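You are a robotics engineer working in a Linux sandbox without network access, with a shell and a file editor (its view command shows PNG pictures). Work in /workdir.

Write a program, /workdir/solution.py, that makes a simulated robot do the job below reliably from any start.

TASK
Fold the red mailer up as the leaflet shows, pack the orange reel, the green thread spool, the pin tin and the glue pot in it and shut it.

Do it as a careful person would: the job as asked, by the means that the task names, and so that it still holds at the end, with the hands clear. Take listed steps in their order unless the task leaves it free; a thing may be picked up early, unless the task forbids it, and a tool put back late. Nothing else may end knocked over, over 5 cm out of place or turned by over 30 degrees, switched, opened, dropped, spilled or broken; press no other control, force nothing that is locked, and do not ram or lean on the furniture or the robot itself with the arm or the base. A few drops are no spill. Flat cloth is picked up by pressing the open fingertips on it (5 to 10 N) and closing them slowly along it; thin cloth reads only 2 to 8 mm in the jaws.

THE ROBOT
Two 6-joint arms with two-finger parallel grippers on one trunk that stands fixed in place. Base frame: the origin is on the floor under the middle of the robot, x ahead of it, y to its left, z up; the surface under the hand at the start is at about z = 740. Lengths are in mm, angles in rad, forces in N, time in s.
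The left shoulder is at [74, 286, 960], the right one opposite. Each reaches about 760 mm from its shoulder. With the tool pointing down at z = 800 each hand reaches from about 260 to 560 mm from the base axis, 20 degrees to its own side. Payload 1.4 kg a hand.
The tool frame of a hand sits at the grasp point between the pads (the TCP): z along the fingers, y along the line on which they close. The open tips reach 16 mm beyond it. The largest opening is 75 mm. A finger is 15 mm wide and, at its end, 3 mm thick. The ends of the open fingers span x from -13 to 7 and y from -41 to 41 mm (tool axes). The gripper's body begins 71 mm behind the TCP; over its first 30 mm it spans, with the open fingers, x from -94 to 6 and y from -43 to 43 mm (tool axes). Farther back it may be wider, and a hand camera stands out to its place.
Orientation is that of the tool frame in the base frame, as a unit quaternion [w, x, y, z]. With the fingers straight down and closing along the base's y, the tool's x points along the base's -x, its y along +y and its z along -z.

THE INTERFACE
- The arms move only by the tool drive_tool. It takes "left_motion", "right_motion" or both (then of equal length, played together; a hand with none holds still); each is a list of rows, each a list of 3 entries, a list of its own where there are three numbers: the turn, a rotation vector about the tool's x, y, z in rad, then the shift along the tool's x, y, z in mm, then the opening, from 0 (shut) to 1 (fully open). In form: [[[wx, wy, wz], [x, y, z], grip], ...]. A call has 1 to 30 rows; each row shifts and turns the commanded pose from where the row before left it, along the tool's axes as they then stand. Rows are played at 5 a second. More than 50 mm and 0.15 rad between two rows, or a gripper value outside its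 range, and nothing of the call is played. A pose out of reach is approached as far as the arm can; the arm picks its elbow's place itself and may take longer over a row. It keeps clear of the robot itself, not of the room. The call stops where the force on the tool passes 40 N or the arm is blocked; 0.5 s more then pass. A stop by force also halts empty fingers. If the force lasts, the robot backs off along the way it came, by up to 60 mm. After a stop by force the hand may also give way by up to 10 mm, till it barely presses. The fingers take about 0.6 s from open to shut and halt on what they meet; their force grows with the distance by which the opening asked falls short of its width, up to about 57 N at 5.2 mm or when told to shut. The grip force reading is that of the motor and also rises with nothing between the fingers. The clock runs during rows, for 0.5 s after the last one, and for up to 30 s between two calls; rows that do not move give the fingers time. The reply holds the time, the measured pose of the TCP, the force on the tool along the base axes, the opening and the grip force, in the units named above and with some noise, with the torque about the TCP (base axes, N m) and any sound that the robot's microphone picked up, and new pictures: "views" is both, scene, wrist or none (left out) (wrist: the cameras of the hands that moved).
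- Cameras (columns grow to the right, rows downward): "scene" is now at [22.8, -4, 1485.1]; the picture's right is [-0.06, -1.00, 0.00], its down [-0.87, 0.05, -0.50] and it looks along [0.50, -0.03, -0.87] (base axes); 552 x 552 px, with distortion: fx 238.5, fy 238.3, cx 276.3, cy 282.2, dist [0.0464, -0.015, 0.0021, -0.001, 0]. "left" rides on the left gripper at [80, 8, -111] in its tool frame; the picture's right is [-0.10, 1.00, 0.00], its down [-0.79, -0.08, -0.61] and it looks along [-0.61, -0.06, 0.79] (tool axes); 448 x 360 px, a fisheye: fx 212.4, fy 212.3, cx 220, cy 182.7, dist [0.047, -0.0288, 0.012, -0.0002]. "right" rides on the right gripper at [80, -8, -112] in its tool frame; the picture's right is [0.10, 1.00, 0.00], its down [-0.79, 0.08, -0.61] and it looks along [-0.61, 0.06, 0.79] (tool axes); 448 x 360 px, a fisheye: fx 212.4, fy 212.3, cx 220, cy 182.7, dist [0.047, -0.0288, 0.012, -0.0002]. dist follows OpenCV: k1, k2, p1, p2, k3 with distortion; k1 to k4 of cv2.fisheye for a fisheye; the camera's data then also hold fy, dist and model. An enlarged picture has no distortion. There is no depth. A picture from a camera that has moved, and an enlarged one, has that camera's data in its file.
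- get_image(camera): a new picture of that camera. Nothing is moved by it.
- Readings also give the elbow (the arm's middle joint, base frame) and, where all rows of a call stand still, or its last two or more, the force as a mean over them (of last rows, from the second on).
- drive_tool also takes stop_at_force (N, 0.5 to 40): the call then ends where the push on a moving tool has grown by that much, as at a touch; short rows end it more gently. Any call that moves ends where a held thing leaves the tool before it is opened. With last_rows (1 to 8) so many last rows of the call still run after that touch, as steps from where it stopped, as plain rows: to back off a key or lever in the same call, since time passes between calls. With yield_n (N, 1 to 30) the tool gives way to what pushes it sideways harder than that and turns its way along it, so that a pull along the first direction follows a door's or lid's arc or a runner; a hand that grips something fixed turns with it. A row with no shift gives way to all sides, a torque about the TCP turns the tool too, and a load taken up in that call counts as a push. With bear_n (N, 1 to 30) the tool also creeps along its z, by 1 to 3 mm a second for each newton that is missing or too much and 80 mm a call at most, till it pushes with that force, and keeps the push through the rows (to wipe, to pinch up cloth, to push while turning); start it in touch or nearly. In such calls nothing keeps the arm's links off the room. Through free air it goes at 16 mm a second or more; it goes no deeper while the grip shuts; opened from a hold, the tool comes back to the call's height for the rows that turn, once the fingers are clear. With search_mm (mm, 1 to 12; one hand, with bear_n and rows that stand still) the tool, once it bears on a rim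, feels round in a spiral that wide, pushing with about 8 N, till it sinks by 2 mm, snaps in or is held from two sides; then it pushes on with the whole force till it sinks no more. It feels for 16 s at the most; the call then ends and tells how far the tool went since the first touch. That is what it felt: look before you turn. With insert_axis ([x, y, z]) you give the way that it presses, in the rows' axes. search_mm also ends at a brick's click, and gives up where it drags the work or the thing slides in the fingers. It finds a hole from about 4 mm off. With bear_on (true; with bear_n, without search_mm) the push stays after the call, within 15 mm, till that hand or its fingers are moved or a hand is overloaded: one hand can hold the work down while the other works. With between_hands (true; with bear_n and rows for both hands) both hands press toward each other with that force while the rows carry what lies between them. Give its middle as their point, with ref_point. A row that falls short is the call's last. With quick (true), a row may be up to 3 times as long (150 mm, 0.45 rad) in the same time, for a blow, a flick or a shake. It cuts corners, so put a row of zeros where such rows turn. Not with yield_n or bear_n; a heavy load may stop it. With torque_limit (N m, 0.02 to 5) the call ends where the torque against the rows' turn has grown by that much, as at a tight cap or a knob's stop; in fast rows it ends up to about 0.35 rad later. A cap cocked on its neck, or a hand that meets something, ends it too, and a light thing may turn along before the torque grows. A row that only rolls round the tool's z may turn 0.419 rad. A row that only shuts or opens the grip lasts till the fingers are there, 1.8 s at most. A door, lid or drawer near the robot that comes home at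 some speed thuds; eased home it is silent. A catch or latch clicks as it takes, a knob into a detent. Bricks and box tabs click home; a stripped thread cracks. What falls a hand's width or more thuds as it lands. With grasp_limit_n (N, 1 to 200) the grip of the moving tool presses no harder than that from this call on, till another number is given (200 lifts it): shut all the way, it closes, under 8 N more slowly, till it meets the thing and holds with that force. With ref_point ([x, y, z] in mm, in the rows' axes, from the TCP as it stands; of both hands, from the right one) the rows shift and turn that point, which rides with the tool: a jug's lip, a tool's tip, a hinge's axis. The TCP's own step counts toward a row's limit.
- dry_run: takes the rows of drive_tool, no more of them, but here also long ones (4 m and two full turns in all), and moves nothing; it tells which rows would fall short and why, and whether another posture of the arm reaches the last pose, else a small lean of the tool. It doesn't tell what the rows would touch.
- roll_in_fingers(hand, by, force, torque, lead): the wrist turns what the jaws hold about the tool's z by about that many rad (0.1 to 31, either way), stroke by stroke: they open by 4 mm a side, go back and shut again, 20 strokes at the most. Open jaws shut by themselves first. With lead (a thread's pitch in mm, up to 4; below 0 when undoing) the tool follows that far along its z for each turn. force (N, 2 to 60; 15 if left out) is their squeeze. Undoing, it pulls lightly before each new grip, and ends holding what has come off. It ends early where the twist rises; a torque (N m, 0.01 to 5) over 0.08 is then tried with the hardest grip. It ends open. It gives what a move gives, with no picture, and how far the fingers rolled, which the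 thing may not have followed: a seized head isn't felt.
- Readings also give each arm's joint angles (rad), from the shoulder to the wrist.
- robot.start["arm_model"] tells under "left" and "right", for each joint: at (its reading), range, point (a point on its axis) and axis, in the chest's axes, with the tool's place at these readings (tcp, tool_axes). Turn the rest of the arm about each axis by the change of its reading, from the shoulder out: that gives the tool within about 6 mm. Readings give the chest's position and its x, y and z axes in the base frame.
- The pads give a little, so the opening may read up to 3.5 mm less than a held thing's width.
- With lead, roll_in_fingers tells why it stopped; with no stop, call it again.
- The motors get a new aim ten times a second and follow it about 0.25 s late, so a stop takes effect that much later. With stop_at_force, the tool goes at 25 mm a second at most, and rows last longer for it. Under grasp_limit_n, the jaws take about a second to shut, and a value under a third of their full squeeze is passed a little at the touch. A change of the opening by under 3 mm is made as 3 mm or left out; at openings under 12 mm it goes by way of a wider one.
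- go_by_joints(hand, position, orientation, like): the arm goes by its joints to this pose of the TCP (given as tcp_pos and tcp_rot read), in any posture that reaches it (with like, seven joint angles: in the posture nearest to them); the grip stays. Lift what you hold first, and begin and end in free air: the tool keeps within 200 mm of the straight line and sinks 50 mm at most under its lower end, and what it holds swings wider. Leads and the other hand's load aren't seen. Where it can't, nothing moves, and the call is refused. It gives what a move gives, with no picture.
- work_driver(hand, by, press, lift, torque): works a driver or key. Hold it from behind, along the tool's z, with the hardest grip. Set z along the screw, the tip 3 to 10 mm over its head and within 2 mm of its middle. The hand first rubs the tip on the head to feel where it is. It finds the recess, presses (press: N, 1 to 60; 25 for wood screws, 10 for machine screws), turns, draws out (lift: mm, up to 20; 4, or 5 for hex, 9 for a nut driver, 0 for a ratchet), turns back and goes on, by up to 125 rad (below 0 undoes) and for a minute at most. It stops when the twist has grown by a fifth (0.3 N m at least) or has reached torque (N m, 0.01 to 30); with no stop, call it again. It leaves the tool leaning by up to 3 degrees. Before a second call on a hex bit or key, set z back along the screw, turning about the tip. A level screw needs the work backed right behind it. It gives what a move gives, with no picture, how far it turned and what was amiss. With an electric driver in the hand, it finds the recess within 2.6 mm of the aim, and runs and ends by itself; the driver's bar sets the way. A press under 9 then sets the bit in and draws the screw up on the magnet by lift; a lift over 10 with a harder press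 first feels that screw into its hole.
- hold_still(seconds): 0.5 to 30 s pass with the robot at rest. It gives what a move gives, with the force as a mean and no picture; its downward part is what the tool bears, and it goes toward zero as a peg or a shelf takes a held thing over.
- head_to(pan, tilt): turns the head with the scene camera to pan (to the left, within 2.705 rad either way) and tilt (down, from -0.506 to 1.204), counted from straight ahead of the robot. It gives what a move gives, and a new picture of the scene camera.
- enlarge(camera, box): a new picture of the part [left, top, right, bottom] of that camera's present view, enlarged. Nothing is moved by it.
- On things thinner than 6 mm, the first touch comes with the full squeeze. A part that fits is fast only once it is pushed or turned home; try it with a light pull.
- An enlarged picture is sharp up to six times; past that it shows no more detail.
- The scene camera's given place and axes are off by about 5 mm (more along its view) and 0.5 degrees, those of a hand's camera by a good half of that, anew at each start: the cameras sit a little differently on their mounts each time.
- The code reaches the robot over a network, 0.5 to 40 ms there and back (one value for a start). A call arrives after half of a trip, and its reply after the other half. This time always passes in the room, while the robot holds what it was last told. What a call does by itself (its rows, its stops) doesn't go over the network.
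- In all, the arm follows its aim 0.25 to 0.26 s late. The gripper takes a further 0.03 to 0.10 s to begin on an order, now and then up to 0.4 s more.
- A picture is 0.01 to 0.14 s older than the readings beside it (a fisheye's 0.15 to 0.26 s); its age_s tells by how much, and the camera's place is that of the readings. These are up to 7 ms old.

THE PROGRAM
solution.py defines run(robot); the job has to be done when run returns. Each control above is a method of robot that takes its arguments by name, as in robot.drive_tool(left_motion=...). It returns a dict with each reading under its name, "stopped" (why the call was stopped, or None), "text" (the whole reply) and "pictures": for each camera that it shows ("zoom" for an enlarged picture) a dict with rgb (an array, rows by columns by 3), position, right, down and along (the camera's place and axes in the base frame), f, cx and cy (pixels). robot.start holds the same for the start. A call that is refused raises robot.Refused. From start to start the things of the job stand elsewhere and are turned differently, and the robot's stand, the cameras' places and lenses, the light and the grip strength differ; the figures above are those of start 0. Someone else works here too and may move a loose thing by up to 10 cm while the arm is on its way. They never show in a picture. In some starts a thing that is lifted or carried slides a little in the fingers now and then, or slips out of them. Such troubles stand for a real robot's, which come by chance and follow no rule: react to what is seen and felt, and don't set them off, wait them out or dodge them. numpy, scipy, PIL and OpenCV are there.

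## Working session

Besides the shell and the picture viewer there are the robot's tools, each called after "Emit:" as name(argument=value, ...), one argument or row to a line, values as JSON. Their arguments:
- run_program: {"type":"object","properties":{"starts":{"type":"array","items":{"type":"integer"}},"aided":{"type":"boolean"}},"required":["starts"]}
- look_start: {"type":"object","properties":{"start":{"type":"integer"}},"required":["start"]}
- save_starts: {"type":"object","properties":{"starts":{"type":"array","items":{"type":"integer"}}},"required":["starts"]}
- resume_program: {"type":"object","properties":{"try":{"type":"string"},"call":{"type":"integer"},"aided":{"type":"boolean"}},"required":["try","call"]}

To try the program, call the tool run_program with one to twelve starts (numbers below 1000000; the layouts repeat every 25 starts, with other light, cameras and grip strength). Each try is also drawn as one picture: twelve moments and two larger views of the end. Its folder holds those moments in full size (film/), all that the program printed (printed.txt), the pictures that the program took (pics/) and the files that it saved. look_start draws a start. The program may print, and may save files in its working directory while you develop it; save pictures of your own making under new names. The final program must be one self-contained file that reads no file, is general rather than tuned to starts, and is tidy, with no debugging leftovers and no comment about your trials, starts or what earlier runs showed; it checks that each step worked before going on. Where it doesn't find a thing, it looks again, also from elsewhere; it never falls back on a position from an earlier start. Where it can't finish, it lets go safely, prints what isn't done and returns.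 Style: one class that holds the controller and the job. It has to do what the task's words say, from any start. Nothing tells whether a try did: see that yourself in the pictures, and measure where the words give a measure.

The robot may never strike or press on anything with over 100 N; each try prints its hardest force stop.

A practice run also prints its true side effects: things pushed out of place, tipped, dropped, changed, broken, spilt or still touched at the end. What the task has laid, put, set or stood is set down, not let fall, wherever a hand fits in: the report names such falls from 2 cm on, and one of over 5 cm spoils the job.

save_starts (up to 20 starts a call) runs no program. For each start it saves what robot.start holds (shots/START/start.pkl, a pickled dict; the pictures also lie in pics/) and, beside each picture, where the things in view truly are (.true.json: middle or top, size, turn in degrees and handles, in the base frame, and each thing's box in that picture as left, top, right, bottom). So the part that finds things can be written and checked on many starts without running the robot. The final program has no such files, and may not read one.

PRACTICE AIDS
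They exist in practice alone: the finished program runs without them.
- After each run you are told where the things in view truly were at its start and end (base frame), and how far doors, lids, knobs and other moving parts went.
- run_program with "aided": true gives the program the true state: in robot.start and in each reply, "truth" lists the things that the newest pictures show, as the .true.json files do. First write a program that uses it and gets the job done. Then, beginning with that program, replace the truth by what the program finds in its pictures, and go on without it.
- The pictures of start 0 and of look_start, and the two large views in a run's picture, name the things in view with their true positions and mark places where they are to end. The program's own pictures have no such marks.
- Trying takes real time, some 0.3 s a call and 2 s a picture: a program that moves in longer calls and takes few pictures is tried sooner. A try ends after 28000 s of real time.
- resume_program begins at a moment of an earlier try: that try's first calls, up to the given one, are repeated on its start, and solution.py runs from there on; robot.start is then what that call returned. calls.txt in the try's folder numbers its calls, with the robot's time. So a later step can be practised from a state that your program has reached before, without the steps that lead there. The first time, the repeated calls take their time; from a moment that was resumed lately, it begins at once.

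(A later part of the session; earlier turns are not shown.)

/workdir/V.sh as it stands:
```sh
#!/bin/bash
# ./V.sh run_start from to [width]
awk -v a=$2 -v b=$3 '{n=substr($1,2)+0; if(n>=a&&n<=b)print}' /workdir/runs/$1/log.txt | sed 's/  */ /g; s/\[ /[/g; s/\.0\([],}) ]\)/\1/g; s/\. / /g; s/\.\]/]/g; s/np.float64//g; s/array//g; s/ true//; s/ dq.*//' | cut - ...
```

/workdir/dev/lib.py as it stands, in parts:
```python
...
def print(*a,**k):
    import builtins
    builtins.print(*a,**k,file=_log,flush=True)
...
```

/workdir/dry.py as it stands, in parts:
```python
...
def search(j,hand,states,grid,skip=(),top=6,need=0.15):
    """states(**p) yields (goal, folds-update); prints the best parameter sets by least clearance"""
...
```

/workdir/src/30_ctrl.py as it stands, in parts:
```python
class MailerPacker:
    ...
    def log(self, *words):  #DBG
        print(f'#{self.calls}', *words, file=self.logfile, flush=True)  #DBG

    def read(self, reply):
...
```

View /workdir/pics/m1.png

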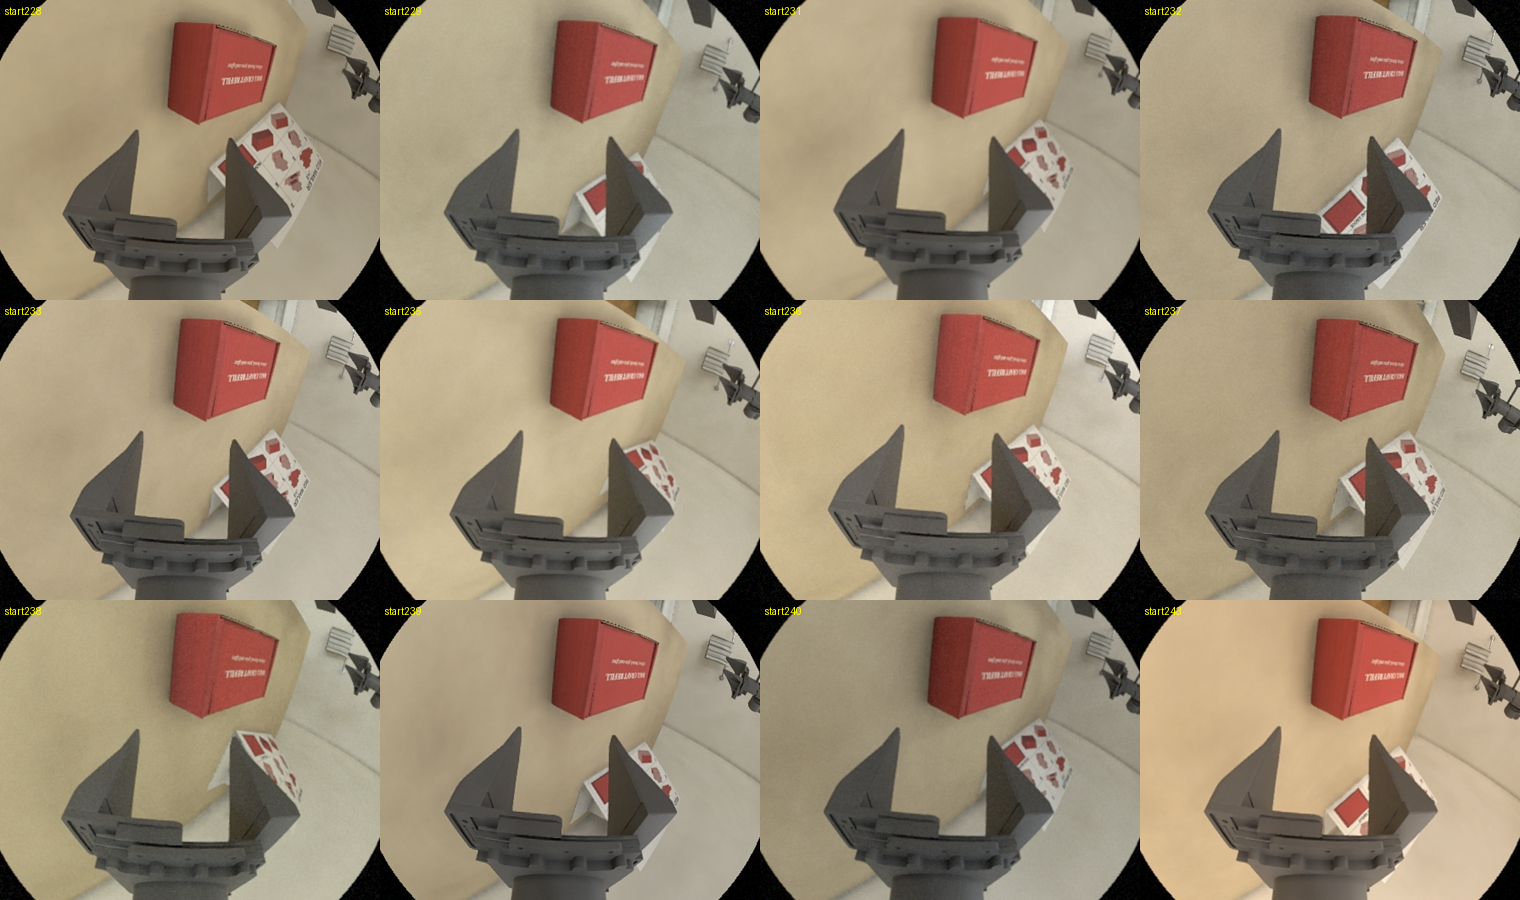

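```bash
cd /workdir && ./V.sh 097_start237 708 850 190
```

```text
#709 survey [418.1 4.9 -89.1] {'back': 90} 0 0 0.117 | [418, 5] -90 t0 
#709 spot green thread spool 0.88 (([402.7, 25.6]), 'err', ([0.7, -0.4]), '')
#709 == spool | [418, 5] -90 t0 
#710 survey [418.1 4.9 -89.1] {'back': 90} 0 0 0.117 | [418, 5] -90 t0 
#711 survey [418 4.9 -89.1] {'lid': -4, 'flap': 50} 0 0 0.117 | [418, 5] -90 t0 
#716 stop| [418, 5] -90 t0 bw=89 lebe=90 leiw=89 leliw=91 lewt=90 leow=90 rbe=90 riw=90 rliw=92 l [-0.8 65.6 39.7] e [-0.4 3.4 -2.1] F [0.5 10.4 -4.7] w 0.0
#722 edge| [418, 5] -89 t0 bw=89 tfl=86 li=2 lebe=90 leiw=89 leliw=91 lewt=90 leow=90 rbe=90 rliw=92 r [-0.4 11.4 178.2] e [-0.4 -1.1 -6 ] F [-0.9 0 3.9] w 61.8
#723 62| [418, 5] -89 t0 bw=90 tfl=94 li=7 lebe=90 leiw=89 leliw=91 lewt=90 leow=90 rbe=90 riw=90 r [-1.1 -0.7 165.1] e [-1.1 -1.1 -5.6] F [0.9 0.6 -0.9] w 61.8
#724 62| [418, 5] -89 t0 bw=91 tfl=94 li=15 lebe=90 leiw=89 lewt=90 leliw=91 leow=90 rbe=90 riw=90 r [0.1 -16.8 155.8] e [-0.5 2 -3.7] F [-0.9 1.3 -1.4] w 61.8
#725 62| [418, 5] -89 t0 bw=91 tfl=93 li=23 lebe=90 leiw=89 lewt=90 leliw=91 leow=90 rbe=90 rliw=92 r [2 -34.8 142 ] e [1.4 4.4 0.3] F [4.7 -3.2 2.3] w 61.8
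#726 62| [418, 5] -89 t0 tfl=96 bw=91 li=31 lebe=90 leiw=89 lewt=90 leliw=91 leow=90 rbe=90 rliw=92 r [1.1 -46.4 124 ] e [1.6 5.6 2.3] F [6.7 -4 2.3] w 62.0
#727 56| [418, 5] -89 t0 tfl=103 bw=91 li=29 lebe=90 leiw=89 leliw=91 lewt=90 leow=90 rliw=92 rbe=90 r [-0.7 -41.6 121.5] e [0.4 6.7 10.3] F [5.8 -6.7 6.4] w 56
#728 47| [418, 6] -90 t1 tfl=114 bw=90 li=25 lebe=90 leliw=91 leiw=89 lewt=90 leow=90 rliw=92 rbe=90 r [-4.5 -22 128.1] e [-3.8 20.1 26.9] F [2.4 -4.9 12.5] w 47.2
#729 43| [418, 6] -90 t3 tfl=115 bw=90 li=29 lebe=90 leliw=91 leiw=89 lewt=90 leow=90 rliw=92 rbe=90 r [-7.1 -19.1 126.9] e [-8.7 33.1 44.3] F [4.1 -4.8 15.2] w 44.5
#730 43| [420, 5] -89 t0 tfl=114 bw=91 li=41 lebe=90 leliw=91 leiw=89 lewt=90 rliw=92 leow=90 frw=90 r [-4.6 -34.6 107.3] e [-10 19.6 36.7] F [-0.2 -2 6.7] w 42.2
#731 43| [420, -2] -86 t0 tfl=105 bw=91 li=71 frw=90 lebe=90 rliw=92 leliw=91 leiw=89 lewt=90 leow=90 r [12.4 -53.9 60.9] e [4.6 4.8 0.8] F [-0.2 -1 5.9] w 42.0
#732 44| [420, -1] -86 t0 tfl=106 bw=91 frw=90 li=73 lebe=90 leliw=91 rliw=92 leiw=89 lewt=90 lefre=90 r [7.9 -53.3 53.4] e [6.3 5.4 0.3] F [-0.1 -0.4 4.7] w 44.2
#733 | [420, -1] -86 t0 tfl=106 bw=91 frw=90 li=73 lebe=90 leliw=91 rliw=92 leiw=89 lewt=90 lefre=90
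#734 | [416, -1] -85 t0 tfl=102 bw=91 frw=89 li=73 lebe=90 leliw=91 lefre=90 rliw=92 leiw=89 lewt=90 r [-11.9 -30 85.5] e [0.1 -4.5 -5.7] F [0.6 0.6 -1.6] w 64.5
#735 | [416, -1] -85 t0 tfl=94 bw=89 frw=89 li=84 lebe=90 lefre=90 leliw=91 lewt=90 rfre=90 rliw=92 r [-10.8 -29.6 69.3] e [1.2 1.3 5 ] F [2.6 -1.9 13.9] w 64.8
#740 survey [415.4 -1.5 -84.3] {'lid': 57} 0 0 0.026 | [415, -1] -85 t0 
#742 survey [419.7 0.3 -84.3] {'lid': 81, 'flap': 86} 0 0 0.019 | [415, -1] -85 t0 rwt=89 rbe=90 row=90 rliw=92 riw=90 rfre=90 li=84 bw=89 tfl=94 frw=89
#743 == failed | [415, -1] -85 t0 
#748 stop| [415, -1] -85 t0 bw=89 li=84 lebe=90 leliw=91 leiw=89 lewt=90 leow=90 rbe=90 rliw=92 tfl=94 l [-1.5 64.5 39 ] e [-2.5 1.6 -3.7] F [1.7 8.8 -3.9] w 0.0
#753 edge| [415, -1] -85 t0 bw=90 li=84 lebe=90 leliw=91 tfl=95 leiw=89 lewt=90 leow=90 rbe=90 frw=89 r [0.5 -52.4 110.3] e [0.5 2.2 -0.9] F [4 -5.6 0.5] w 62.0
#754 62| [415, -2] -85 t0 bw=90 li=84 lebe=90 tfl=95 leliw=91 leiw=89 lewt=90 leow=90 frw=89 rbe=90 r [4.5 -55.1 109.3] e [4.5 -1.6 -7.5] F [5.1 -6.7 -1.5] w 62.0
#755 62| [415, -2] -85 t0 bw=90 li=84 lebe=90 leliw=91 tfl=95 leiw=89 lewt=90 leow=90 rbe=90 frw=89 r [1.8 -52.6 112.7] e [4 0.1 -7.9] F [4 -2.7 -0.6] w 62.0
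#756 62| [415, -2] -85 t0 bw=90 li=84 lebe=90 leliw=91 tfl=95 leiw=89 lewt=90 leow=90 rbe=90 frw=89 r [4.6 -53.7 111.3] e [7.7 -0.5 -11.3] F [1.8 0.5 -3 ] w 62
#757 62| [415, -2] -85 t0 bw=90 li=84 lebe=90 leliw=91 tfl=95 leiw=89 lewt=90 leow=90 rbe=90 frw=89 r [2.4 -50.9 115.4] e [7.8 0.7 -7.8] F [5.6 -3.7 -0.8] w 62
#758 56| [415, -2] -85 t0 bw=90 li=84 lebe=90 tfl=95 leliw=91 leiw=89 lewt=90 leow=90 frw=89 rbe=90 r [-1.9 -43.1 109.8] e [4.7 2.7 -6.5] F [0.5 -0.8 2.5] w 56.5
#759 47| [415, -2] -85 t0 bw=90 li=84 lebe=90 tfl=95 leliw=91 leiw=89 lewt=90 leow=90 frw=89 rbe=90 r [-2.5 -33.1 106 ] e [3.1 6.5 -4.5] F [-2.6 -0.1 3 ] w 46.8
#760 43| [415, -2] -85 t0 bw=90 li=84 tfl=95 lebe=90 frw=89 leliw=91 leiw=89 lewt=90 leow=90 rwt=89 r [5.1 -42 91.6] e [9.4 2.8 -8.9] F [-3.9 6 -1.5] w 43.8
#761 43| [415, -2] -85 t0 bw=90 li=84 tfl=95 frw=89 lebe=90 leliw=91 leiw=89 lewt=90 leow=90 rwt=89 r [1.5 -45.9 83 ] e [8.4 2.4 -7 ] F [-3.4 4.8 -2.7] w 43.8
#762 43| [415, -2] -85 t0 bw=90 li=84 tfl=95 frw=89 lebe=90 leliw=91 leiw=89 lewt=90 leow=90 rliw=92 r [0.3 -45.3 78.4] e [8 5.5 -0.9] F [0.7 0.9 2.3] w 43.8
#763 44| [415, -1] -85 t0 bw=90 li=84 tfl=95 frw=89 lebe=90 leliw=91 leiw=89 lewt=90 leow=90 rliw=92 r [-3.1 -40.1 75.7] e [4.7 15.2 12.1] F [1.5 0.6 6.2] w 43.5
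#764 | [415, -1] -85 t0 bw=90 li=84 tfl=95 frw=89 lebe=90 leliw=91 leiw=89 lewt=90 leow=90 rliw=92
#765 == SETBACK the lid does not go down
#766 == | [415, -2] -85 t0 bw=90 li=84 lebe=90 tfl=95 leliw=91 leiw=89 lewt=90 leow=90 rbe=90 frw=89
#777 survey [414.1 -1 -83.9] {'lid': 67} 0 0 0.023 | [414, -1] -84 t0 
#779 survey [417.7 -1.6 -84.1] {'lid': 82, 'flap': 86} 0 0 0.02 | [414, -1] -84 t0 rwt=89 rbe=90 row=90 rliw=92 riw=90 rfre=90 li=84 bw=90 tfl=95 frw=89
#780 == failed | [414, -1] -84 t0 
#785 stop| [414, -1] -84 t0 bw=90 li=84 lebe=90 leliw=91 leiw=89 lewt=90 leow=90 rbe=90 rliw=92 tfl=95 l [-0.2 64.5 38.9] e [-0.5 2.8 -2 ] F [1.2 10.1 -4.1] w 0.0
#790 edge| [414, -1] -84 t0 bw=90 li=84 lebe=90 tfl=95 leliw=91 leiw=89 lewt=90 leow=90 rbe=90 frw=90 r [0.9 -52.3 110.8] e [0.9 2.5 -0.6] F [4.7 -5.5 0.5] w 61.8
#791 62| [412, -1] -84 t0 bw=90 li=84 lebe=90 tfl=95 leliw=91 leiw=89 lewt=90 leow=90 frw=90 rbe=90 r [5.1 -54.3 109.2] e [5.1 -0.7 -7.6] F [4.9 -6.3 -0.6] w 61.8
#792 62| [412, -1] -84 t0 bw=90 li=84 lebe=90 leliw=91 tfl=95 leiw=89 lewt=90 leow=90 rbe=90 frw=90 r [3.6 -52.5 114 ] e [6.1 0.7 -6.6] F [6.1 -4.2 0.3] w 61.8
#793 62| [412, -1] -84 t0 bw=90 li=84 lebe=90 leliw=91 tfl=95 leiw=89 lewt=90 leow=90 rbe=90 frw=90 r [4.1 -53 114.2] e [8.5 0.6 -7.8] F [6.2 -4.4 -0.6] w 61.8
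#794 62| [412, -1] -84 t0 bw=90 li=84 lebe=90 leliw=91 tfl=95 leiw=89 lewt=90 leow=90 rbe=90 frw=90 r [2.6 -51.9 114.5] e [9 0.5 -6.6] F [6.5 -4.6 0.1] w 61.8
#795 56| [411, -1] -84 t0 bw=90 li=84 lebe=90 leliw=91 tfl=95 leiw=89 lewt=90 leow=90 rbe=90 frw=90 r [-3.9 -43.7 109.9] e [3.8 2.5 -4.7] F [3.5 -5.2 1 ] w 55.8
#796 47| [411, -1] -84 t0 bw=90 li=83 lebe=90 tfl=95 leliw=91 leiw=89 lewt=90 leow=90 frw=90 rbe=90 r [-2.6 -32.3 107.4] e [3.1 7.3 -1.5] F [-1.2 0.2 3.4] w 46.8
#797 43| [411, -1] -84 t0 bw=90 li=83 tfl=95 lebe=90 frw=90 leliw=91 leiw=89 lewt=90 leow=90 rwt=89 r [3.8 -43 91.2] e [8.2 2.3 -7 ] F [0.5 0.8 2.6] w 43.8
#798 43| [411, -1] -84 t0 bw=90 li=83 tfl=95 frw=90 lebe=90 leliw=91 leiw=89 lewt=90 leow=90 rwt=89 r [1.9 -46.7 82.6] e [8.2 1.5 -5.3] F [-3.9 4.1 -2.2] w 43.8
#799 43| [411, -1] -84 t0 bw=90 li=84 tfl=95 frw=90 lebe=90 leliw=91 leiw=89 lewt=90 leow=90 rliw=92 r [1.3 -45.2 76.7] e [8.6 5.1 -0.7] F [-0.5 0.8 2.8] w 43.8
#800 44| [411, -1] -84 t0 bw=90 li=84 tfl=95 frw=90 lebe=90 leliw=91 leiw=89 lewt=90 leow=90 rliw=92 r [-2.1 -38.9 74.9] e [5.8 16 12.4] F [1.4 0.6 6.7] w 43.5
#801 | [411, -1] -84 t0 bw=90 li=84 tfl=95 frw=90 lebe=90 leliw=91 leiw=89 lewt=90 leow=90 rliw=92
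#802 == SETBACK the lid does not go down
#803 == | [410, -1] -84 t0 bw=90 li=84 lebe=90 tfl=95 leliw=91 leiw=89 lewt=90 leow=90 frw=90 rbe=90
#814 survey [409.5 -1.3 -83.5] {'lid': 70} 0 0 0.024 | [410, -1] -84 t0 
#816 survey [411.9 -1.1 -83.8] {'lid': 81, 'flap': 87} 0 0 0.019 | [410, -1] -84 t0 rwt=89 rbe=90 row=90 rliw=92 riw=90 rfre=90 li=84 bw=90 tfl=95 frw=90
#817 == failed | [410, -1] -84 t0 
#822 stop| [410, -1] -84 t0 bw=90 li=84 lebe=90 leliw=91 leiw=89 lewt=90 leow=90 rbe=90 rliw=92 tfl=95 l [-1.2 64.5 39.4] e [-1.6 2.9 -0.7] F [1.8 8.4 -3.8] w 0.0
#827 edge| [410, -1] -84 t0 bw=90 li=83 lebe=90 tfl=95 leliw=91 leiw=89 lewt=90 leow=90 frw=90 rbe=90 r [-0 -52.3 109.5] e [-0 2 -1.4] F [4.2 -5.2 0.5] w 61.8
#828 62| [408, -2] -84 t0 bw=90 li=83 lebe=90 tfl=95 leliw=91 leiw=89 lewt=90 leow=90 rbe=90 frw=90 r [6.7 -54.1 109.8] e [6.7 -0.6 -7 ] F [0.2 -1.4 -3.8] w 61.8
#829 62| [408, -2] -84 t0 bw=90 li=83 lebe=90 leliw=91 leiw=89 tfl=95 lewt=90 leow=90 rbe=90 frw=90 r [4.3 -51.2 115.2] e [7.6 2.1 -5.1] F [4.6 -3.5 -0.7] w 61.8
#830 62| [408, -2] -84 t0 bw=90 li=83 lebe=90 leliw=91 tfl=95 leiw=89 lewt=90 leow=90 rbe=90 frw=90 r [3.4 -52.3 114.8] e [8.9 2.1 -6.3] F [5.9 -3.6 0.1] w 61.8
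#831 62| [408, -2] -84 t0 bw=90 li=83 lebe=90 leliw=91 tfl=95 leiw=89 lewt=90 leow=90 rbe=90 frw=90 r [2.9 -51.9 112.6] e [10.1 1.7 -7.3] F [5.4 -4.1 0.1] w 61.8
#832 56| [406, -2] -84 t0 bw=90 li=83 lebe=90 leliw=91 tfl=95 leiw=89 lewt=90 leow=90 rbe=90 frw=90 r [-5 -43.6 109.9] e [3.7 3.8 -4.5] F [2.4 -4.4 1.1] w 55.8
#833 47| [405, -2] -84 t0 bw=90 li=83 lebe=90 tfl=95 leliw=91 leiw=89 lewt=90 leow=90 frw=90 rbe=90 r [-2.7 -34.2 106.2] e [3.5 6.6 -2.4] F [-0.5 -0.6 3.1] w 47.0
#834 43| [404, -2] -84 t0 bw=90 li=83 tfl=95 lebe=90 frw=90 leliw=91 leiw=89 lewt=90 leow=90 rwt=89 r [3 -40.9 94.4] e [7.8 4.6 -4 ] F [-0.4 1.4 2.7] w 44
#835 43| [404, -2] -84 t0 bw=90 li=83 tfl=95 frw=90 lebe=90 leliw=91 leiw=89 lewt=90 leow=90 rwt=89 r [2.4 -46.7 80.7] e [8.8 2.8 -5.9] F [-3.2 5.5 -2.8] w 44
#836 43| [404, -2] -84 t0 bw=90 li=84 tfl=95 frw=90 lebe=90 leliw=91 leiw=89 lewt=90 leow=90 rliw=92 r [1.9 -45.7 75.5] e [9.5 6 -1.5] F [0.9 1.3 3.4] w 44
#837 44| [404, -2] -84 t0 bw=90 li=89 tfl=91 frw=90 lebe=90 leliw=91 leiw=89 lewt=90 rwt=89 leow=90 r [0.2 -45.9 67.3] e [8.8 10 4.6] F [-0.4 0.4 4.1] w 44
#838 | [404, -2] -84 t0 bw=90 li=89 tfl=91 frw=90 lebe=90 leliw=91 leiw=89 lewt=90 rwt=89 leow=90
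#839 | [402, -2] -83 t3 bw=91 li=91 frw=90 tfl=88 lebe=90 lewt=90 leliw=91 rwt=89 leiw=89 lefre=90 r [-20.3 -20.5 97.9] e [-8.3 5 6.8] F [-0.5 0.7 -0.3] w 63.8
#840 | [402, -2] -83 t0 bw=91 li=92 frw=90 tfl=88 lebe=90 leliw=91 lewt=90 leiw=89 rwt=89 lefre=90 r [-16 -18.7 96.3] e [-4 12.2 32 ] F [1.4 -6.7 26 ] w 63
#845 survey [389.2 -13.6 -80.2] {'lid': 91} 0 0 0.04 | [390, -14] -81 t0 
#847 survey [392.5 -13.2 -80.8] {'lid': 85, 'flap': 85} 0 0 0.025 | [390, -14] -81 t0 rwt=89 rbe=90 row=90 riw=90 rliw=92 rfre=90 li=92 bw=91 tfl=88 frw=89
#848 == shut | [390, -14] -81 t0 
```

```bash
cd /workdir && ./V.sh 097_start239 165 375 150 | head -90
```

```text
#165 survey [399 29 -176.8] {} 0 0 0.012 | [399, 29] -177 t0 tfl=21
#168 survey [398.9 29 -176.9] {} 0 0 0.013 | [399, 29] -177 t0 
#177 pry 14 54.4| [399, 29] -177 t0 frw=14 l [25.2 -109.2 15.5] e [0.2 2.5 1.8] F [1.7 -13.7 -5.9] w 25.0
#178 pry 107 54.4| [399, 29] -177 t0 l [12.6 -40.2 53.9] e [-12.4 66.5 26 ] F [-2 -1.1 -3.3] w 24
#186 pry 106 46.6| [399, 29] -177 t0 l [10.9 -43.9 46.9] e [-14.1 67.8 33.2] F [-0.8 1 -1.5] w 24
#194 pry 14 54.4| [399, 29] -177 t0 frw=13 l [26.2 -109.3 14.9] e [1.2 2.4 1.1] F [1.1 -14.5 -5.9] w 25.0
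#195 pry 105 53.4| [399, 29] -177 t0 l [11.6 -42.3 53.5] e [-13.4 64.7 26.1] F [-0.2 -0.3 -3 ] w 24
#203 pry 14 54.2| [399, 29] -177 t0 frw=13 l [26.1 -109.1 15 ] e [1.1 2.7 1.2] F [1.1 -13 -5.9] w 25.0
#204 pry 105 52.5| [399, 29] -177 t0 l [11.4 -42.8 52.7] e [-13.6 64.1 25.2] F [1.2 0.1 -3.2] w 24
#212 pry 13 54.6| [399, 29] -177 t0 frw=13 l [25.5 -109.7 14.5] e [0.5 2.1 0.8] F [1.7 -13.5 -6.2] w 25.0
#213 pry 103 53.4| [399, 29] -177 t0 l [13 -44.2 53.9] e [-12 63 26.9] F [0.8 -1.1 -2.9] w 24
#221 pry 106 44.9| [399, 30] -177 t0 l [9.2 -43.9 45.1] e [-15.8 67.8 31.4] F [-0.3 -0.7 -4 ] w 24
#222 == SETBACK the edge of the card cannot be lifted
#223 == | [399, 30] -177 t0 
#233 choose 3 [37890, 54445, 65447, 74115] | [398, 29] -177 t0 tfl=20
#234 survey [397.5 28.9 -176.8] {'back': 1, 'front': 2, ('front ear', 1): 2, ('front ear', -1): -1, ('back ear', 1): 2, ('back ear', -1): 1} 0 0 0.013
#234 == failed | [398, 29] -177 t0 tfl=20
#235 survey [397.5 28.9 -176.8] {} 0 0 0.013 | [398, 29] -177 t0 tfl=20
#238 survey [397.4 28.9 -176.9] {} 0 0 0.014 | [398, 29] -177 t0 
#247 pry 13 54.8| [398, 29] -177 t0 frw=13 l [24.3 -109.7 14.8] e [-0.7 2 1 ] F [1.9 -13.6 -6.2] w 25.0
#248 pry 101 51.8| [398, 29] -177 t0 l [11.5 -46.2 52.8] e [-13.5 60.8 25.6] F [-1.4 0.7 -2.2] w 23.7
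#256 pry 12 54.1| [398, 29] -177 t0 frw=12 l [23.8 -109.4 13.2] e [-1.2 2.3 -0.6] F [2 -13.2 -6.9] w 24.6
#257 pry 101 50.9| [398, 29] -177 t0 l [11.1 -46.6 51.9] e [-13.9 61.1 26.2] F [-1.1 -0.9 -2.6] w 23.7
#265 pry 11 54.1| [398, 29] -177 t0 frw=11 l [23.9 -109.5 12.8] e [-1.1 2.3 -1 ] F [1.6 -12.7 -6.6] w 25.0
#266 pry 101 49.8| [398, 29] -177 t0 l [10.4 -47.4 51 ] e [-14.6 60.5 25.6] F [-1 0.8 -2.3] w 23.7
#274 pry 12 54.3| [398, 29] -177 t0 frw=11 l [21.9 -109.7 13 ] e [-3.1 2.1 -0.8] F [1.3 -13.2 -6.6] w 25.0
#275 pry 100 49.2| [398, 29] -177 t0 l [11.1 -48.3 50.5] e [-13.9 59.6 24.9] F [1.6 -0.4 -2.3] w 23.7
#283 pry 13 54.5| [398, 29] -177 t0 frw=13 l [20.8 -109.6 14.4] e [-4.2 2.2 0.6] F [-1.7 -12.8 -4.6] w 25.0
#284 pry 100 48.0| [398, 29] -177 t0 l [10.4 -48.3 49.3] e [-14.6 59 22.5] F [-0.5 -0.7 -2.6] w 23.7
#292 pry 11 54.6| [398, 29] -177 t0 frw=11 l [20.6 -110.1 12.3] e [-4.4 1.7 -1.4] F [0.9 -12.7 -6.1] w 24.6
#293 pry 99 47.5| [398, 29] -177 t0 l [11.6 -49.1 49 ] e [-13.4 59.1 24.1] F [0 0 -2.3] w 23.7
#294 == SETBACK the edge of the card cannot be lifted
#295 == | [398, 29] -177 t0 
#300 !! astray l [77 -505.4 186.5] e [-3.4 -9.1 -3.5] F [5.2 4.9 -3.1] w 74.9
#306 choose 3 [37777, 54594, 64739, 73373] | [398, 29] -177 t0 tfl=20
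#307 survey [398.2 29.2 -177 ] {'back': 1, 'front': 2, ('front ear', 1): 1, ('front ear', -1): -1, ('back ear', 1): 3, ('back ear', -1): 1} 0 0 0.014 
#307 == failed | [398, 29] -177 t0 tfl=20
#308 survey [398.2 29.2 -177 ] {} 0 0 0.014 | [398, 29] -177 t0 tfl=20
#311 survey [398.2 29.2 -177 ] {} 0 0 0.015 | [398, 29] -177 t0 
#320 pry 13 54.2| [399, 30] -177 t0 frw=13 l [23.3 -109.3 14.2] e [-1.7 2.5 0.4] F [1.6 -15.8 -6.2] w 25.0
#321 pry 106 52.8| [399, 30] -177 t0 frw=4 l [13.5 -42.3 52.8] e [-11.5 65 26.1] F [-0.4 0.6 -3 ] w 23.7
#329 pry 17 52.8| [399, 30] -177 t0 frw=20 l [25 -107 17.5] e [0 4.8 3.8] F [1.7 -14.5 -4.2] w 25.0
#330 pry 37 53.4| [399, 30] -177 t0 frw=39 l [25.4 -99.4 33.8] e [0.4 6 3.5] F [1.7 -8.5 -4.3] w 24.3
#331 pry 56 54.1| [399, 30] -177 t0 frw=58 l [25.4 -87 46.6] e [0.4 6.1 1.7] F [1.8 -4.4 -4.5] w 24.3
#335 pressed l [26.4 -23.4 25.6] e [1.4 -7.5 2 ] F [3.5 -6.6 15.7] w 0.0
#336 | [399, 30] -177 t0 frw=144 rfre=-19 lefre=-19
#339 crush 156| [402, 16] -179 t0 frw=147 rfre=-26 lefre=-26 l [23.5 -8.8 23.2] e [-1.5 0.1 15.4] F [2.4 -3 7.5] w 0
#340 crush 156| [402, 16] -179 t0 frw=148 rfre=-27 lefre=-27 l [22.5 -8.3 23.3] e [-2.5 0.6 15.4] F [0.1 -3.1 10 ] w 0
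#341 crush 158| [402, 16] -179 t0 frw=149 rfre=-28 lefre=-28 l [23.5 -8.3 21.7] e [-1.5 0.5 13.8] F [1.2 -2.7 11.8] w 0
#342 crush 159| [402, 16] -179 t0 frw=149 rfre=-29 lefre=-29 l [23.7 -8.4 20.9] e [-1.3 0.4 13.1] F [2.2 -2.7 15 ] w 0
#343 alone l [23.5 -15.8 20 ] e [-1.5 -1.3 -0.7] F [-1.9 -1.1 10.7] w 0.0
#344 survey [402.2 16.2 -179 ] {('front ear', 1): -30, ('front ear', -1): -30} 0 0 0.016 | [402, 16] -179 t0 frw=147 rfre=-27 lefre=-27
#355 | [403, 19] -177 t0 bw=141 frw=88 tfl=18 rbe=-10 lebe=-10
#356 crush 150| [403, 19] -177 t0 bw=147 frw=88 tfl=18 rbe=-22 lebe=-22 r [1.3 6.7 30.6] e [1.3 0.8 22.4] F [5.2 7.4 18.9] w 0
#357 crush 152| [403, 19] -177 t0 bw=149 frw=88 tfl=18 rbe=-28 lebe=-28 r [1.3 5.7 28.8] e [1.3 -0.2 20.6] F [4.2 6.7 20 ] w 0
#358 crush 155| [403, 19] -177 t0 bw=151 frw=88 tfl=18 rbe=-35 lebe=-35 r [1.9 4.7 26.2] e [1.9 -1.2 18 ] F [6.7 7.3 20.9] w 0
#359 crush 157| [403, 19] -177 t0 bw=153 li=-2 frw=87 tfl=18 rbe=-44 lebe=-44 r [2.5 3.8 24.5] e [2.5 -2.1 16.3] F [2.2 4.4 19.8] w 0
#360 crush 160| [403, 19] -177 t0 bw=156 li=-4 frw=80 tfl=18 rbe=-55 lebe=-55 r [1.8 2.6 21.8] e [1.8 -3.3 13.6] F [-1 1.2 19.4] w 0
#361 crush 165| [403, 19] -177 t0 bw=161 li=-7 tfl=18 frw=68 rbe=-71 lebe=-71 r [2.7 1.6 16.6] e [2.7 -4.2 8.4] F [0 1.6 21.4] w 0
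#366 choose 0 [26983, 1690, 480, -3115] | [402, 17] -177 t0 
#367 survey [402.3 18 -177.6] {'back': 95, 'front': 74, ('front ear', 1): -9, ('front ear', -1): -16, ('back ear', 1): -5, ('back ear', -1): -33} 0 0 
#367 == walls | [402, 17] -177 t0 
#368 survey [401.4 16.4 -177.2] {'back': 101} 0 0 0.039 | [402, 17] -177 t0 
#371 survey [401 16 -177.5] {} 0 0 0.042 | [402, 17] -177 t0 frw=71 bw=94 tfl=18 rfre=-13 lefre=-13
#373 gripped l [1.9 -55.7 28.6] e [2 1.3 -1.4] F [0.1 -1.6 4.7] w 2.2
#374 | [402, 14] -177 t0 frw=89 rfre=-13 bw=91 lefre=-13 rbe=-35
```

```bash
cd /workdir && cat pry.py; for b in 087 092 097; do python3 pry.py $b 2>&1 | cut -c1-230; done | head -120
```

```text
import re,glob,sys
for d in sorted(sum([glob.glob(f'/workdir/runs/{a}*') for a in sys.argv[1:]],[])):
    last=-9; line=''
    for l in open(d+'/log.txt'):
        m=re.match(r'#(\d+) pry (-?\d+) ([\d.]+)',l)
        if not m: continue
        st={k:int(v) for k,v in re.findall(r'(\w+)=(-?\d+)',l)}
        h=re.search(r' ([lr]) \[\s*(\S+)\s+(\S+)',l); x,y=float(h[2]),float(h[3])
        if abs(x)>100: k='r' if x>0 else 'le'; t=f"{st.get(k+'ow',0)+st.get(k+'wt',0)+st.get(k+'iw',0)}"; kind='side'
        elif y>100: t=f"{st.get('tfl',0)+st.get('li',0)}"; kind='flap'
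        else: t=f"{st.get('frw',0)}"; kind='front'
        F=[float(v) for v in re.search(r'F \[(.*?)\]',l)[1].split()]
        if int(m[1])!=last+1:
            if line: print(line)
            line=f"{d[14:].replace('_start','.')} #{m[1]} {kind} "
        line+=f"{m[2]}/{float(m[3]):.0f}({t},{max(abs(F[0]),abs(F[1])):.0f}N) "; last=int(m[1])
    if line: print(line)
087.103 #150 flap 11/49(10,15N) 19/50(18,16N) 106/33(6,2N) 
087.103 #160 flap 18/47(23,15N) 37/48(42,10N) 55/48(59,6N) 
087.103 #180 front 11/54(10,16N) 20/55(18,15N) 99/44(4,2N) 
087.103 #190 front 12/53(15,16N) 24/53(26,13N) 33/54(34,13N) 64/45(65,6N) 
087.103 #381 side 12/56(10,10N) 29/57(25,7N) 40/60(34,7N) 51/58(48,6N) 63/59(59,5N) 
087.103 #467 side 15/56(16,12N) 31/57(30,8N) 47/58(43,5N) 64/57(61,4N) 
087.104 #156 flap 13/50(13,16N) 123/42(2,1N) 
087.104 #165 flap 13/50(16,16N) 28/50(30,15N) 47/50(50,9N) 
087.104 #185 front 13/55(11,15N) 23/56(22,15N) 33/56(32,14N) 43/57(42,12N) 
087.104 #376 side 18/55(19,11N) 39/56(37,7N) 61/59(58,5N) 
087.104 #453 side 16/54(16,11N) 34/57(32,8N) 50/58(48,5N) 68/60(65,4N) 
087.113 #141 flap 11/50(12,16N) 124/39(3,1N) 
087.113 #150 flap 14/49(17,16N) 30/50(32,14N) 46/49(50,9N) 
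087.113 #170 front 14/54(13,14N) 107/48(5,0N) 
087.113 #179 front 19/52(23,15N) 40/53(43,9N) 
087.113 #368 side 17/56(17,11N) 36/57(35,8N) 54/58(54,4N) 83/57(25,1N) 
087.113 #446 side 14/55(16,10N) 32/58(28,6N) 49/59(46,5N) 67/59(63,4N) 
087.206 #169 flap 9/50(8,14N) 17/50(14,15N) 112/36(0,0N) 
087.206 #179 flap 11/50(11,16N) 20/50(20,15N) 29/51(29,15N) 41/49(44,12N) 
087.206 #200 front 11/54(11,16N) 22/55(21,15N) 103/48(5,1N) 
087.206 #210 front 15/53(18,14N) 32/54(35,9N) 49/54(51,6N) 
087.206 #400 side 15/55(14,12N) 33/57(30,8N) 51/58(47,6N) 69/60(65,4N) 
087.206 #491 side 18/55(19,11N) 37/55(37,7N) 56/56(55,4N) 79/57(73,2N) 
087.207 #151 flap 12/48(12,15N) 69/28(3,2N) 
087.207 #160 flap 15/48(17,15N) 29/49(31,10N) 45/50(46,7N) 
087.207 #194 front 13/55(11,14N) 23/55(21,15N) 104/48(5,2N) 
087.207 #204 front 16/53(18,14N) 32/54(34,10N) 50/55(52,6N) 
087.207 #394 side 16/55(15,11N) 34/57(30,7N) 49/60(45,6N) 67/60(63,3N) 
087.207 #472 side 14/56(14,10N) 30/58(26,7N) 43/60(39,6N) 58/59(56,4N) 74/61(71,4N) 
087.208 #152 flap 11/51(10,16N) 22/51(23,15N) 35/51(35,13N) 47/52(48,11N) 
087.208 #173 front 12/53(10,15N) 21/54(19,14N) 28/54(25,14N) 36/55(32,12N) 41/55(38,13N) 
087.208 #419 side 17/56(16,11N) 36/58(33,8N) 54/59(50,5N) 72/60(68,3N) 
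087.209 #139 flap 11/50(11,16N) 17/51(17,16N) 23/52(23,15N) 36/51(36,14N) 49/51(50,12N) 
087.209 #161 front 11/56(9,14N) 18/56(16,14N) 27/56(25,14N) 38/57(36,13N) 49/57(48,11N) 
087.209 #353 side 14/56(14,11N) 30/58(28,7N) 43/60(39,6N) 59/59(57,5N) 
087.209 #446 side 13/55(11,10N) 28/57(26,8N) 45/60(41,7N) 61/58(58,4N) 
087.210 #157 flap 12/49(11,16N) 23/49(22,14N) 36/50(35,13N) 50/50(49,11N) 
087.210 #178 front 14/55(12,14N) 27/56(25,15N) 40/56(38,13N) 
087.210 #368 side 16/55(16,11N) 32/57(30,7N) 47/60(42,6N) 62/59(58,4N) 
087.210 #448 side 13/55(10,11N) 28/57(26,7N) 40/60(35,6N) 54/57(52,5N) 69/54(64,3N) 
087.211 #143 flap 11/48(10,16N) 19/48(17,16N) 29/49(26,13N) 40/49(38,12N) 
087.211 #164 front 13/54(12,14N) 27/55(26,14N) 41/55(40,12N) 
087.211 #354 side 16/54(15,13N) 33/56(31,8N) 51/57(48,7N) 70/58(67,4N) 
087.211 #439 side 15/54(16,10N) 30/57(27,7N) 45/60(40,5N) 62/58(57,4N) 
087.214 #225 flap 10/49(8,14N) 16/49(15,15N) 23/50(22,14N) 31/50(30,14N) 41/51(41,11N) 
087.214 #247 front 12/55(12,14N) 108/56(0,0N) 
087.214 #256 front 13/54(13,14N) 107/53(2,1N) 
087.214 #265 front 14/54(16,14N) 26/54(26,15N) 46/51(49,10N) 
087.214 #455 side 14/56(13,10N) 29/58(28,8N) 42/60(36,7N) 55/59(52,6N) 70/60(66,4N) 
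087.214 #533 side 16/54(18,11N) 32/58(30,7N) 49/59(44,5N) 68/59(64,3N) 
087.215 #126 flap 11/50(12,16N) 52/31(4,3N) 
087.215 #135 flap 15/49(18,16N) 30/50(34,8N) 46/50(50,6N) 
087.215 #155 front 13/54(13,15N) 25/55(25,15N) 105/47(6,0N) 
087.215 #165 front 18/52(22,15N) 36/53(39,8N) 57/53(59,6N) 
087.215 #355 side 18/56(19,12N) 37/57(35,6N) 55/58(53,5N) 74/60(70,4N) 
087.215 #442 side 18/56(20,10N) 37/56(37,7N) 57/57(55,4N) 78/56(73,2N) 
087.216 #138 flap 9/50(8,16N) 115/34(0,0N) 
087.216 #147 flap 9/50(9,16N) 16/50(16,15N) 92/29(3,1N) 
087.216 #157 flap 11/49(14,15N) 19/49(20,15N) 24/50(26,14N) 36/48(40,11N) 69/37(72,6N) 
087.216 #179 front 12/54(11,15N) 22/56(21,14N) 100/49(5,0N) 
087.216 #189 front 17/53(20,14N) 33/54(35,9N) 49/54(52,6N) 
087.216 #379 side 16/55(16,12N) 35/57(32,7N) 51/59(48,5N) 68/60(65,4N) 
087.216 #459 side 18/55(16,10N) 35/57(31,8N) 54/59(51,5N) 72/60(68,4N) 
092.208 #212 flap 10/50(9,17N) 18/50(17,15N) 26/50(26,14N) 35/51(35,12N) 45/51(45,11N) 
092.208 #234 front 13/54(11,14N) 107/54(0,1N) 
092.208 #243 front 13/54(12,14N) 22/54(21,15N) 32/55(30,13N) 39/56(37,12N) 
092.208 #432 side 15/56(15,11N) 33/57(30,7N) 48/60(44,5N) 66/60(63,4N) 
092.208 #517 side 15/54(14,9N) 32/57(28,8N) 47/60(41,6N) 63/58(58,5N) 
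092.214 #200 flap 9/50(8,16N) 19/50(18,15N) 27/51(26,14N) 41/51(41,12N) 
092.214 #221 front 12/54(11,14N) 107/53(0,1N) 
092.214 #230 front 14/54(12,14N) 104/47(4,2N) 
092.214 #239 front 17/52(20,14N) 34/54(37,8N) 54/54(55,5N) 
092.214 #427 side 16/56(15,10N) 34/58(31,6N) 52/60(50,5N) 69/61(66,4N) 
092.214 #509 side 17/54(18,11N) 33/58(30,7N) 50/58(46,4N) 67/58(64,4N) 
092.217 #170 flap 9/49(8,16N) 14/49(13,15N) 113/36(0,1N) 
092.217 #180 flap 8/49(8,16N) 14/49(14,16N) 111/35(2,0N) 
092.217 #190 flap 9/49(11,15N) 17/49(18,16N) 25/49(26,14N) 32/49(33,13N) 42/48(45,11N) 
092.217 #212 front 14/55(12,14N) 95/42(3,2N) 
092.217 #221 front 14/54(16,15N) 29/54(30,12N) 44/55(45,9N) 
092.217 #409 side 16/55(15,10N) 32/57(28,7N) 45/59(40,5N) 61/58(57,5N) 
092.217 #494 side 16/55(13,9N) 31/58(26,7N) 43/61(36,6N) 59/57(57,4N) 
092.218 #157 flap 11/50(11,17N) 92/27(3,1N) 
092.218 #166 flap 15/50(18,17N) 31/50(35,9N) 46/50(50,6N) 
092.218 #186 front 13/55(12,14N) 107/51(0,1N) 
092.218 #195 front 13/55(12,15N) 21/55(20,14N) 101/47(6,2N) 
092.218 #205 front 17/52(21,15N) 33/54(37,9N) 52/53(55,5N) 
092.218 #393 side 19/56(20,10N) 41/57(39,6N) 73/55(15,2N) 
092.218 #468 side 17/56(16,10N) 31/58(29,7N) 47/56(46,5N) 64/57(62,4N) 
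092.218 #505 side 24/49(30,9N) 49/49(51,4N) 73/53(70,3N) 
092.218 #541 side 26/49(32,8N) 55/49(55,3N) 
092.218 #550 side 27/50(33,9N) 53/49(53,4N) 76/54(72,4N) 
092.219 #132 flap 10/49(10,15N) 18/49(17,15N) 26/50(25,14N) 38/50(37,13N) 52/51(52,9N) 
092.219 #154 front 11/56(12,15N) 18/56(19,15N) 29/57(29,14N) 35/56(34,12N) 44/57(44,11N) 
092.219 #344 side 16/56(16,12N) 34/57(31,8N) 52/59(49,6N) 69/60(66,4N) 
092.219 #432 side 15/56(16,12N) 33/57(33,8N) 51/57(50,4N) 69/58(66,4N) 
092.220 #132 flap 11/48(10,14N) 17/49(15,14N) 24/49(22,14N) 111/37(5,1N) 
092.220 #143 flap 16/47(19,15N) 32/48(35,10N) 51/50(53,6N) 
092.220 #163 front 11/54(10,14N) 23/55(21,14N) 102/49(5,1N) 
092.220 #173 front 16/52(18,16N) 33/54(34,9N) 50/54(51,6N) 
092.220 #361 side 14/54(12,11N) 31/57(28,7N) 43/60(37,6N) 56/59(51,4N) 69/60(64,4N) 
092.220 #439 side 14/55(10,10N) 30/58(26,8N) 43/60(36,6N) 58/57(53,5N) 74/57(67,2N) 
092.221 #135 flap 10/50(10,16N) 16/51(16,18N) 115/34(4,3N) 
092.221 #145 flap 13/50(16,16N) 23/50(26,14N) 54/38(61,7N) 
092.221 #155 flap 68/18(73,7N) 
092.221 #173 front 10/54(10,14N) 107/53(0,0N) 
092.221 #182 front 11/54(9,14N) 18/54(17,14N) 102/50(2,1N) 
092.221 #192 front 11/53(12,14N) 20/54(21,14N) 32/54(32,14N) 43/52(45,10N) 
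092.221 #381 side 14/56(14,11N) 31/57(28,8N) 45/60(40,5N) 58/59(55,4N) 74/60(69,4N) 
092.221 #467 side 15/55(16,11N) 31/56(27,8N) 45/59(40,6N) 59/58(56,5N) 
092.222 #120 flap 11/51(11,17N) 22/50(21,16N) 102/34(4,2N) 
092.222 #130 flap 13/49(17,16N) 26/49(29,13N) 41/46(45,11N) 
092.222 #150 front 11/54(11,14N) 22/54(21,14N) 102/46(4,1N) 
092.222 #160 front 16/53(19,14N) 33/54(36,8N) 50/54(52,6N) 
092.222 #348 side 17/55(16,11N) 39/57(36,8N) 58/58(57,4N) 87/59(25,1N) 
092.222 #425 side 14/54(12,9N) 29/57(28,6N) 47/58(44,5N) 66/57(61,3N) 
092.223 #155 flap 12/49(12,17N) 23/49(23,16N) 38/50(38,13N) 56/51(56,7N) 
092.223 #176 front 14/54(12,15N) 108/53(0,1N) 
092.223 #185 front 15/54(14,14N) 86/48(3,2N) 
092.223 #194 front 16/54(17,14N) 34/55(35,8N) 50/56(51,6N) 
092.223 #382 side 17/55(16,10N) 34/57(31,8N) 50/60(46,4N) 67/59(63,3N) 
```

```bash
cd /workdir && for r in runs/097_* runs/092_*; do python3 - $r <<'EOF'
import sys,re
L=open(sys.argv[1]+'/log.txt').read().split('\n')
i=[k for k,l in enumerate(L) if '== spool' in l]
if not i: sys.exit()
out=[]
for l in L[i[0]:]:
    if "'flap'" in l and not out: out.append(re.search(r"\{.*\}",l).group(0).replace("'",''))
    m=re.match(r'#\d+ (edge|\d\d)\|',l)
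    if m:
        g=lambda k:(re.search(' '+k+r'=(-?\d+)',l) or [0,'.'])[1]
        out.append(g('li')+'/'+g('tfl'))
    if '== failed' in l or '== shut' in l: break
print(sys.argv[1][-3:],' '.join(out))
EOF
done
```

```text
228 {lid: -1, flap: 36} 4/78 10/88 16/89 27/88 36/92 40/98 40/110 51/110 61/104 66/104 71/104
229 {lid: -2, flap: 23} 4/70 9/86 18/89 30/90 40/90 42/101 40/116 46/118 57/118 64/115 70/110
231 {lid: -1, flap: 17} 5/46 8/85 18/87 29/85 39/88 42/99 39/115 46/118 57/114 63/111 70/110
232 {lid: 0, flap: 16} 3/59 7/85 17/90 28/90 38/94 42/98 41/113 47/116 60/110 65/109 71/108
233 {lid: -1, flap: 22} ./74 8/93 18/94 30/88 40/90 43/100 40/114 48/118 59/114 64/112 70/109
235 {lid: -4, flap: 39} 5/82 9/87 17/91 30/87 41/86 46/92 45/106 51/109 60/109 64/108 70/106
236 {lid: -2, flap: 23} 4/54 8/84 18/87 28/87 37/90 40/100 40/114 48/118 59/113 64/110 70/108
237 {lid: -4, flap: 50} 2/86 7/94 15/94 23/93 31/96 29/103 25/114 29/115 41/114 71/105 73/106
238 {lid: -1, flap: 20} 4/63 8/88 19/88 30/86 39/89 42/102 38/116 46/119 60/116 64/114 69/112
239 {lid: -1, flap: 21} 3/67 8/87 17/89 28/89 39/90 43/99 41/113 49/116 59/111 66/110 72/107
240 {lid: -2, flap: 34} 4/78 9/86 18/88 29/87 39/92 40/104 38/118 47/120 58/118 64/116 70/114
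243 {lid: -2, flap: 20} 4/62 9/86 17/90 29/89 38/92 43/97 42/113 48/115 58/110 65/106 72/103
208 {lid: -1, flap: 21} 3/61 8/89 18/91 29/88 39/89 41/100 40/115 46/118 57/114 64/111 70/110
214 {lid: 0, flap: 18} 5/47 8/84 17/88 28/88 37/92 40/99 41/113 50/114 61/107 66/105 72/105
217 {lid: -1, flap: 20} 3/66 8/88 17/91 29/87 38/92 41/102 39/115 48/118 60/114 66/112 71/110
218 {lid: -2, flap: 24} 3/67 8/87 18/88 30/88 40/88 44/96 43/112 48/118 58/114 64/111 71/109
219 {lid: -2, flap: 25} 2/66 8/89 18/89 28/86 40/88 42/96 42/112 47/117 58/113 66/108 71/107
220 {lid: -3, flap: 27} 4/68 8/83 17/84 31/84 40/89 44/100 39/115 46/119 57/117 63/115 69/111
221 {lid: -2, flap: 37} 4/81 9/87 18/88 29/85 39/88 42/97 40/114 47/118 59/113 65/110 72/107
222 {lid: -2, flap: 29} 2/78 8/89 18/91 29/91 39/92 42/103 38/118 44/120 54/119 63/118 71/114
223 {lid: -2, flap: 25} 2/67 8/88 14/92 26/90 37/93 40/100 40/115 48/118 60/112 66/110 71/109
225 {lid: -2, flap: 22} 3/69 8/87 19/89 30/87 39/90 43/101 42/113 48/118 59/113 60/116 60/118 38/86 42/80 39/79 37/80 41/85 45/97 42/114 48/117 57/116 60/116 60/122 35/. 35/. 35/. 35/. 35/. 35/. 35/. 35/. 35/. 35/. 35/. 35/70 35/70
226 {lid: -5, flap: 50} ./82 7/91 14/94 25/93 37/96 42/100 42/111 48/115 58/113 63/112 69/110
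227 {lid: -3, flap: 21} 4/61 8/82 18/87 31/88 42/88 43/99 40/114 47/119 58/117 64/115 71/112
```

```bash
cd /workdir && for r in runs/097_* runs/092_*; do echo -n "${r: -3}: $(grep -o 'tfl=[0-9]*' $r/log.txt | awk -F= '$2<45' | uniq | tail -3 | tr '\n' ' ') est "; grep -oP "'flap': \d+" $r/log.txt | cut -d' ' -f2 | head -5 | tr '\n' ' '; echo; done; python3 pry.py 097 | grep -v side | awk '{print $1, $3}' | uniq -c | awk '{printf "%s %s:%s; ", $2,$3,$1}'
```

```text
228: tfl=36 tfl=28 tfl=29  est 36 31 35 36 90 
229: tfl=33 tfl=20 tfl=18  est 21 20 23 23 90 
231: tfl=41 tfl=17 tfl=15  est 18 15 17 17 90 
232: tfl=44 tfl=19 tfl=16  est 20 17 17 16 90 
233: tfl=19 tfl=20 tfl=19  est 23 20 23 22 92 
235: tfl=32 tfl=24 tfl=25  est 31 27 30 39 90 
236: tfl=20 tfl=17 tfl=18  est 22 19 21 23 106 
237: tfl=34 tfl=35 tfl=33  est 37 35 48 50 86 
238: tfl=42 tfl=18 tfl=16  est 20 18 18 20 90 
239: tfl=21 tfl=20 tfl=18  est 22 20 21 21 90 
240: tfl=28 tfl=29 tfl=28  est 35 30 33 34 91 
243: tfl=44 tfl=19 tfl=16  est 20 19 19 20 90 
208: tfl=35 tfl=20 tfl=17  est 1 1 22 16 19 
214: tfl=14 tfl=15 tfl=14  est 2 2 21 17 15 
217: tfl=33 tfl=20 tfl=17  est 2 21 20 20 20 
218: tfl=35 tfl=23 tfl=19  est 23 22 25 24 94 
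219: tfl=37 tfl=23 tfl=19  est 24 21 25 25 90 
220: tfl=19 tfl=20 tfl=19  est 23 17 21 26 27 
221: tfl=37 tfl=29 tfl=30  est 37 33 37 37 91 
222: tfl=29 tfl=31 tfl=24  est 28 27 30 29 90 
223: tfl=38 tfl=25 tfl=20  est 24 19 25 25 94 
225: tfl=17 tfl=18 tfl=17  est 23 20 17 20 22 
226: tfl=36 tfl=28 tfl=29  est 39 46 46 50 90 
227: tfl=17 tfl=15 tfl=16  est 1 19 14 19 22 
097.228 flap:2; 097.228 front:2; 097.229 flap:1; 097.229 front:2; 097.231 flap:1; 097.231 front:1; 097.232 flap:1; 097.232 front:1; 097.233 flap:1; 097.233 front:2; 097.235 flap:2; 097.235 front:1; 097.236 flap:4; 097.236 front:2; 097.237 flap:2; 097.237 front:2; 097.238 flap:1; 097.238 front:2; 097.239 flap:1; 097.239 front:14; 097.240 flap:3; 097.240 front:3; 097.243 flap:1; 097.243 front:1; 
```

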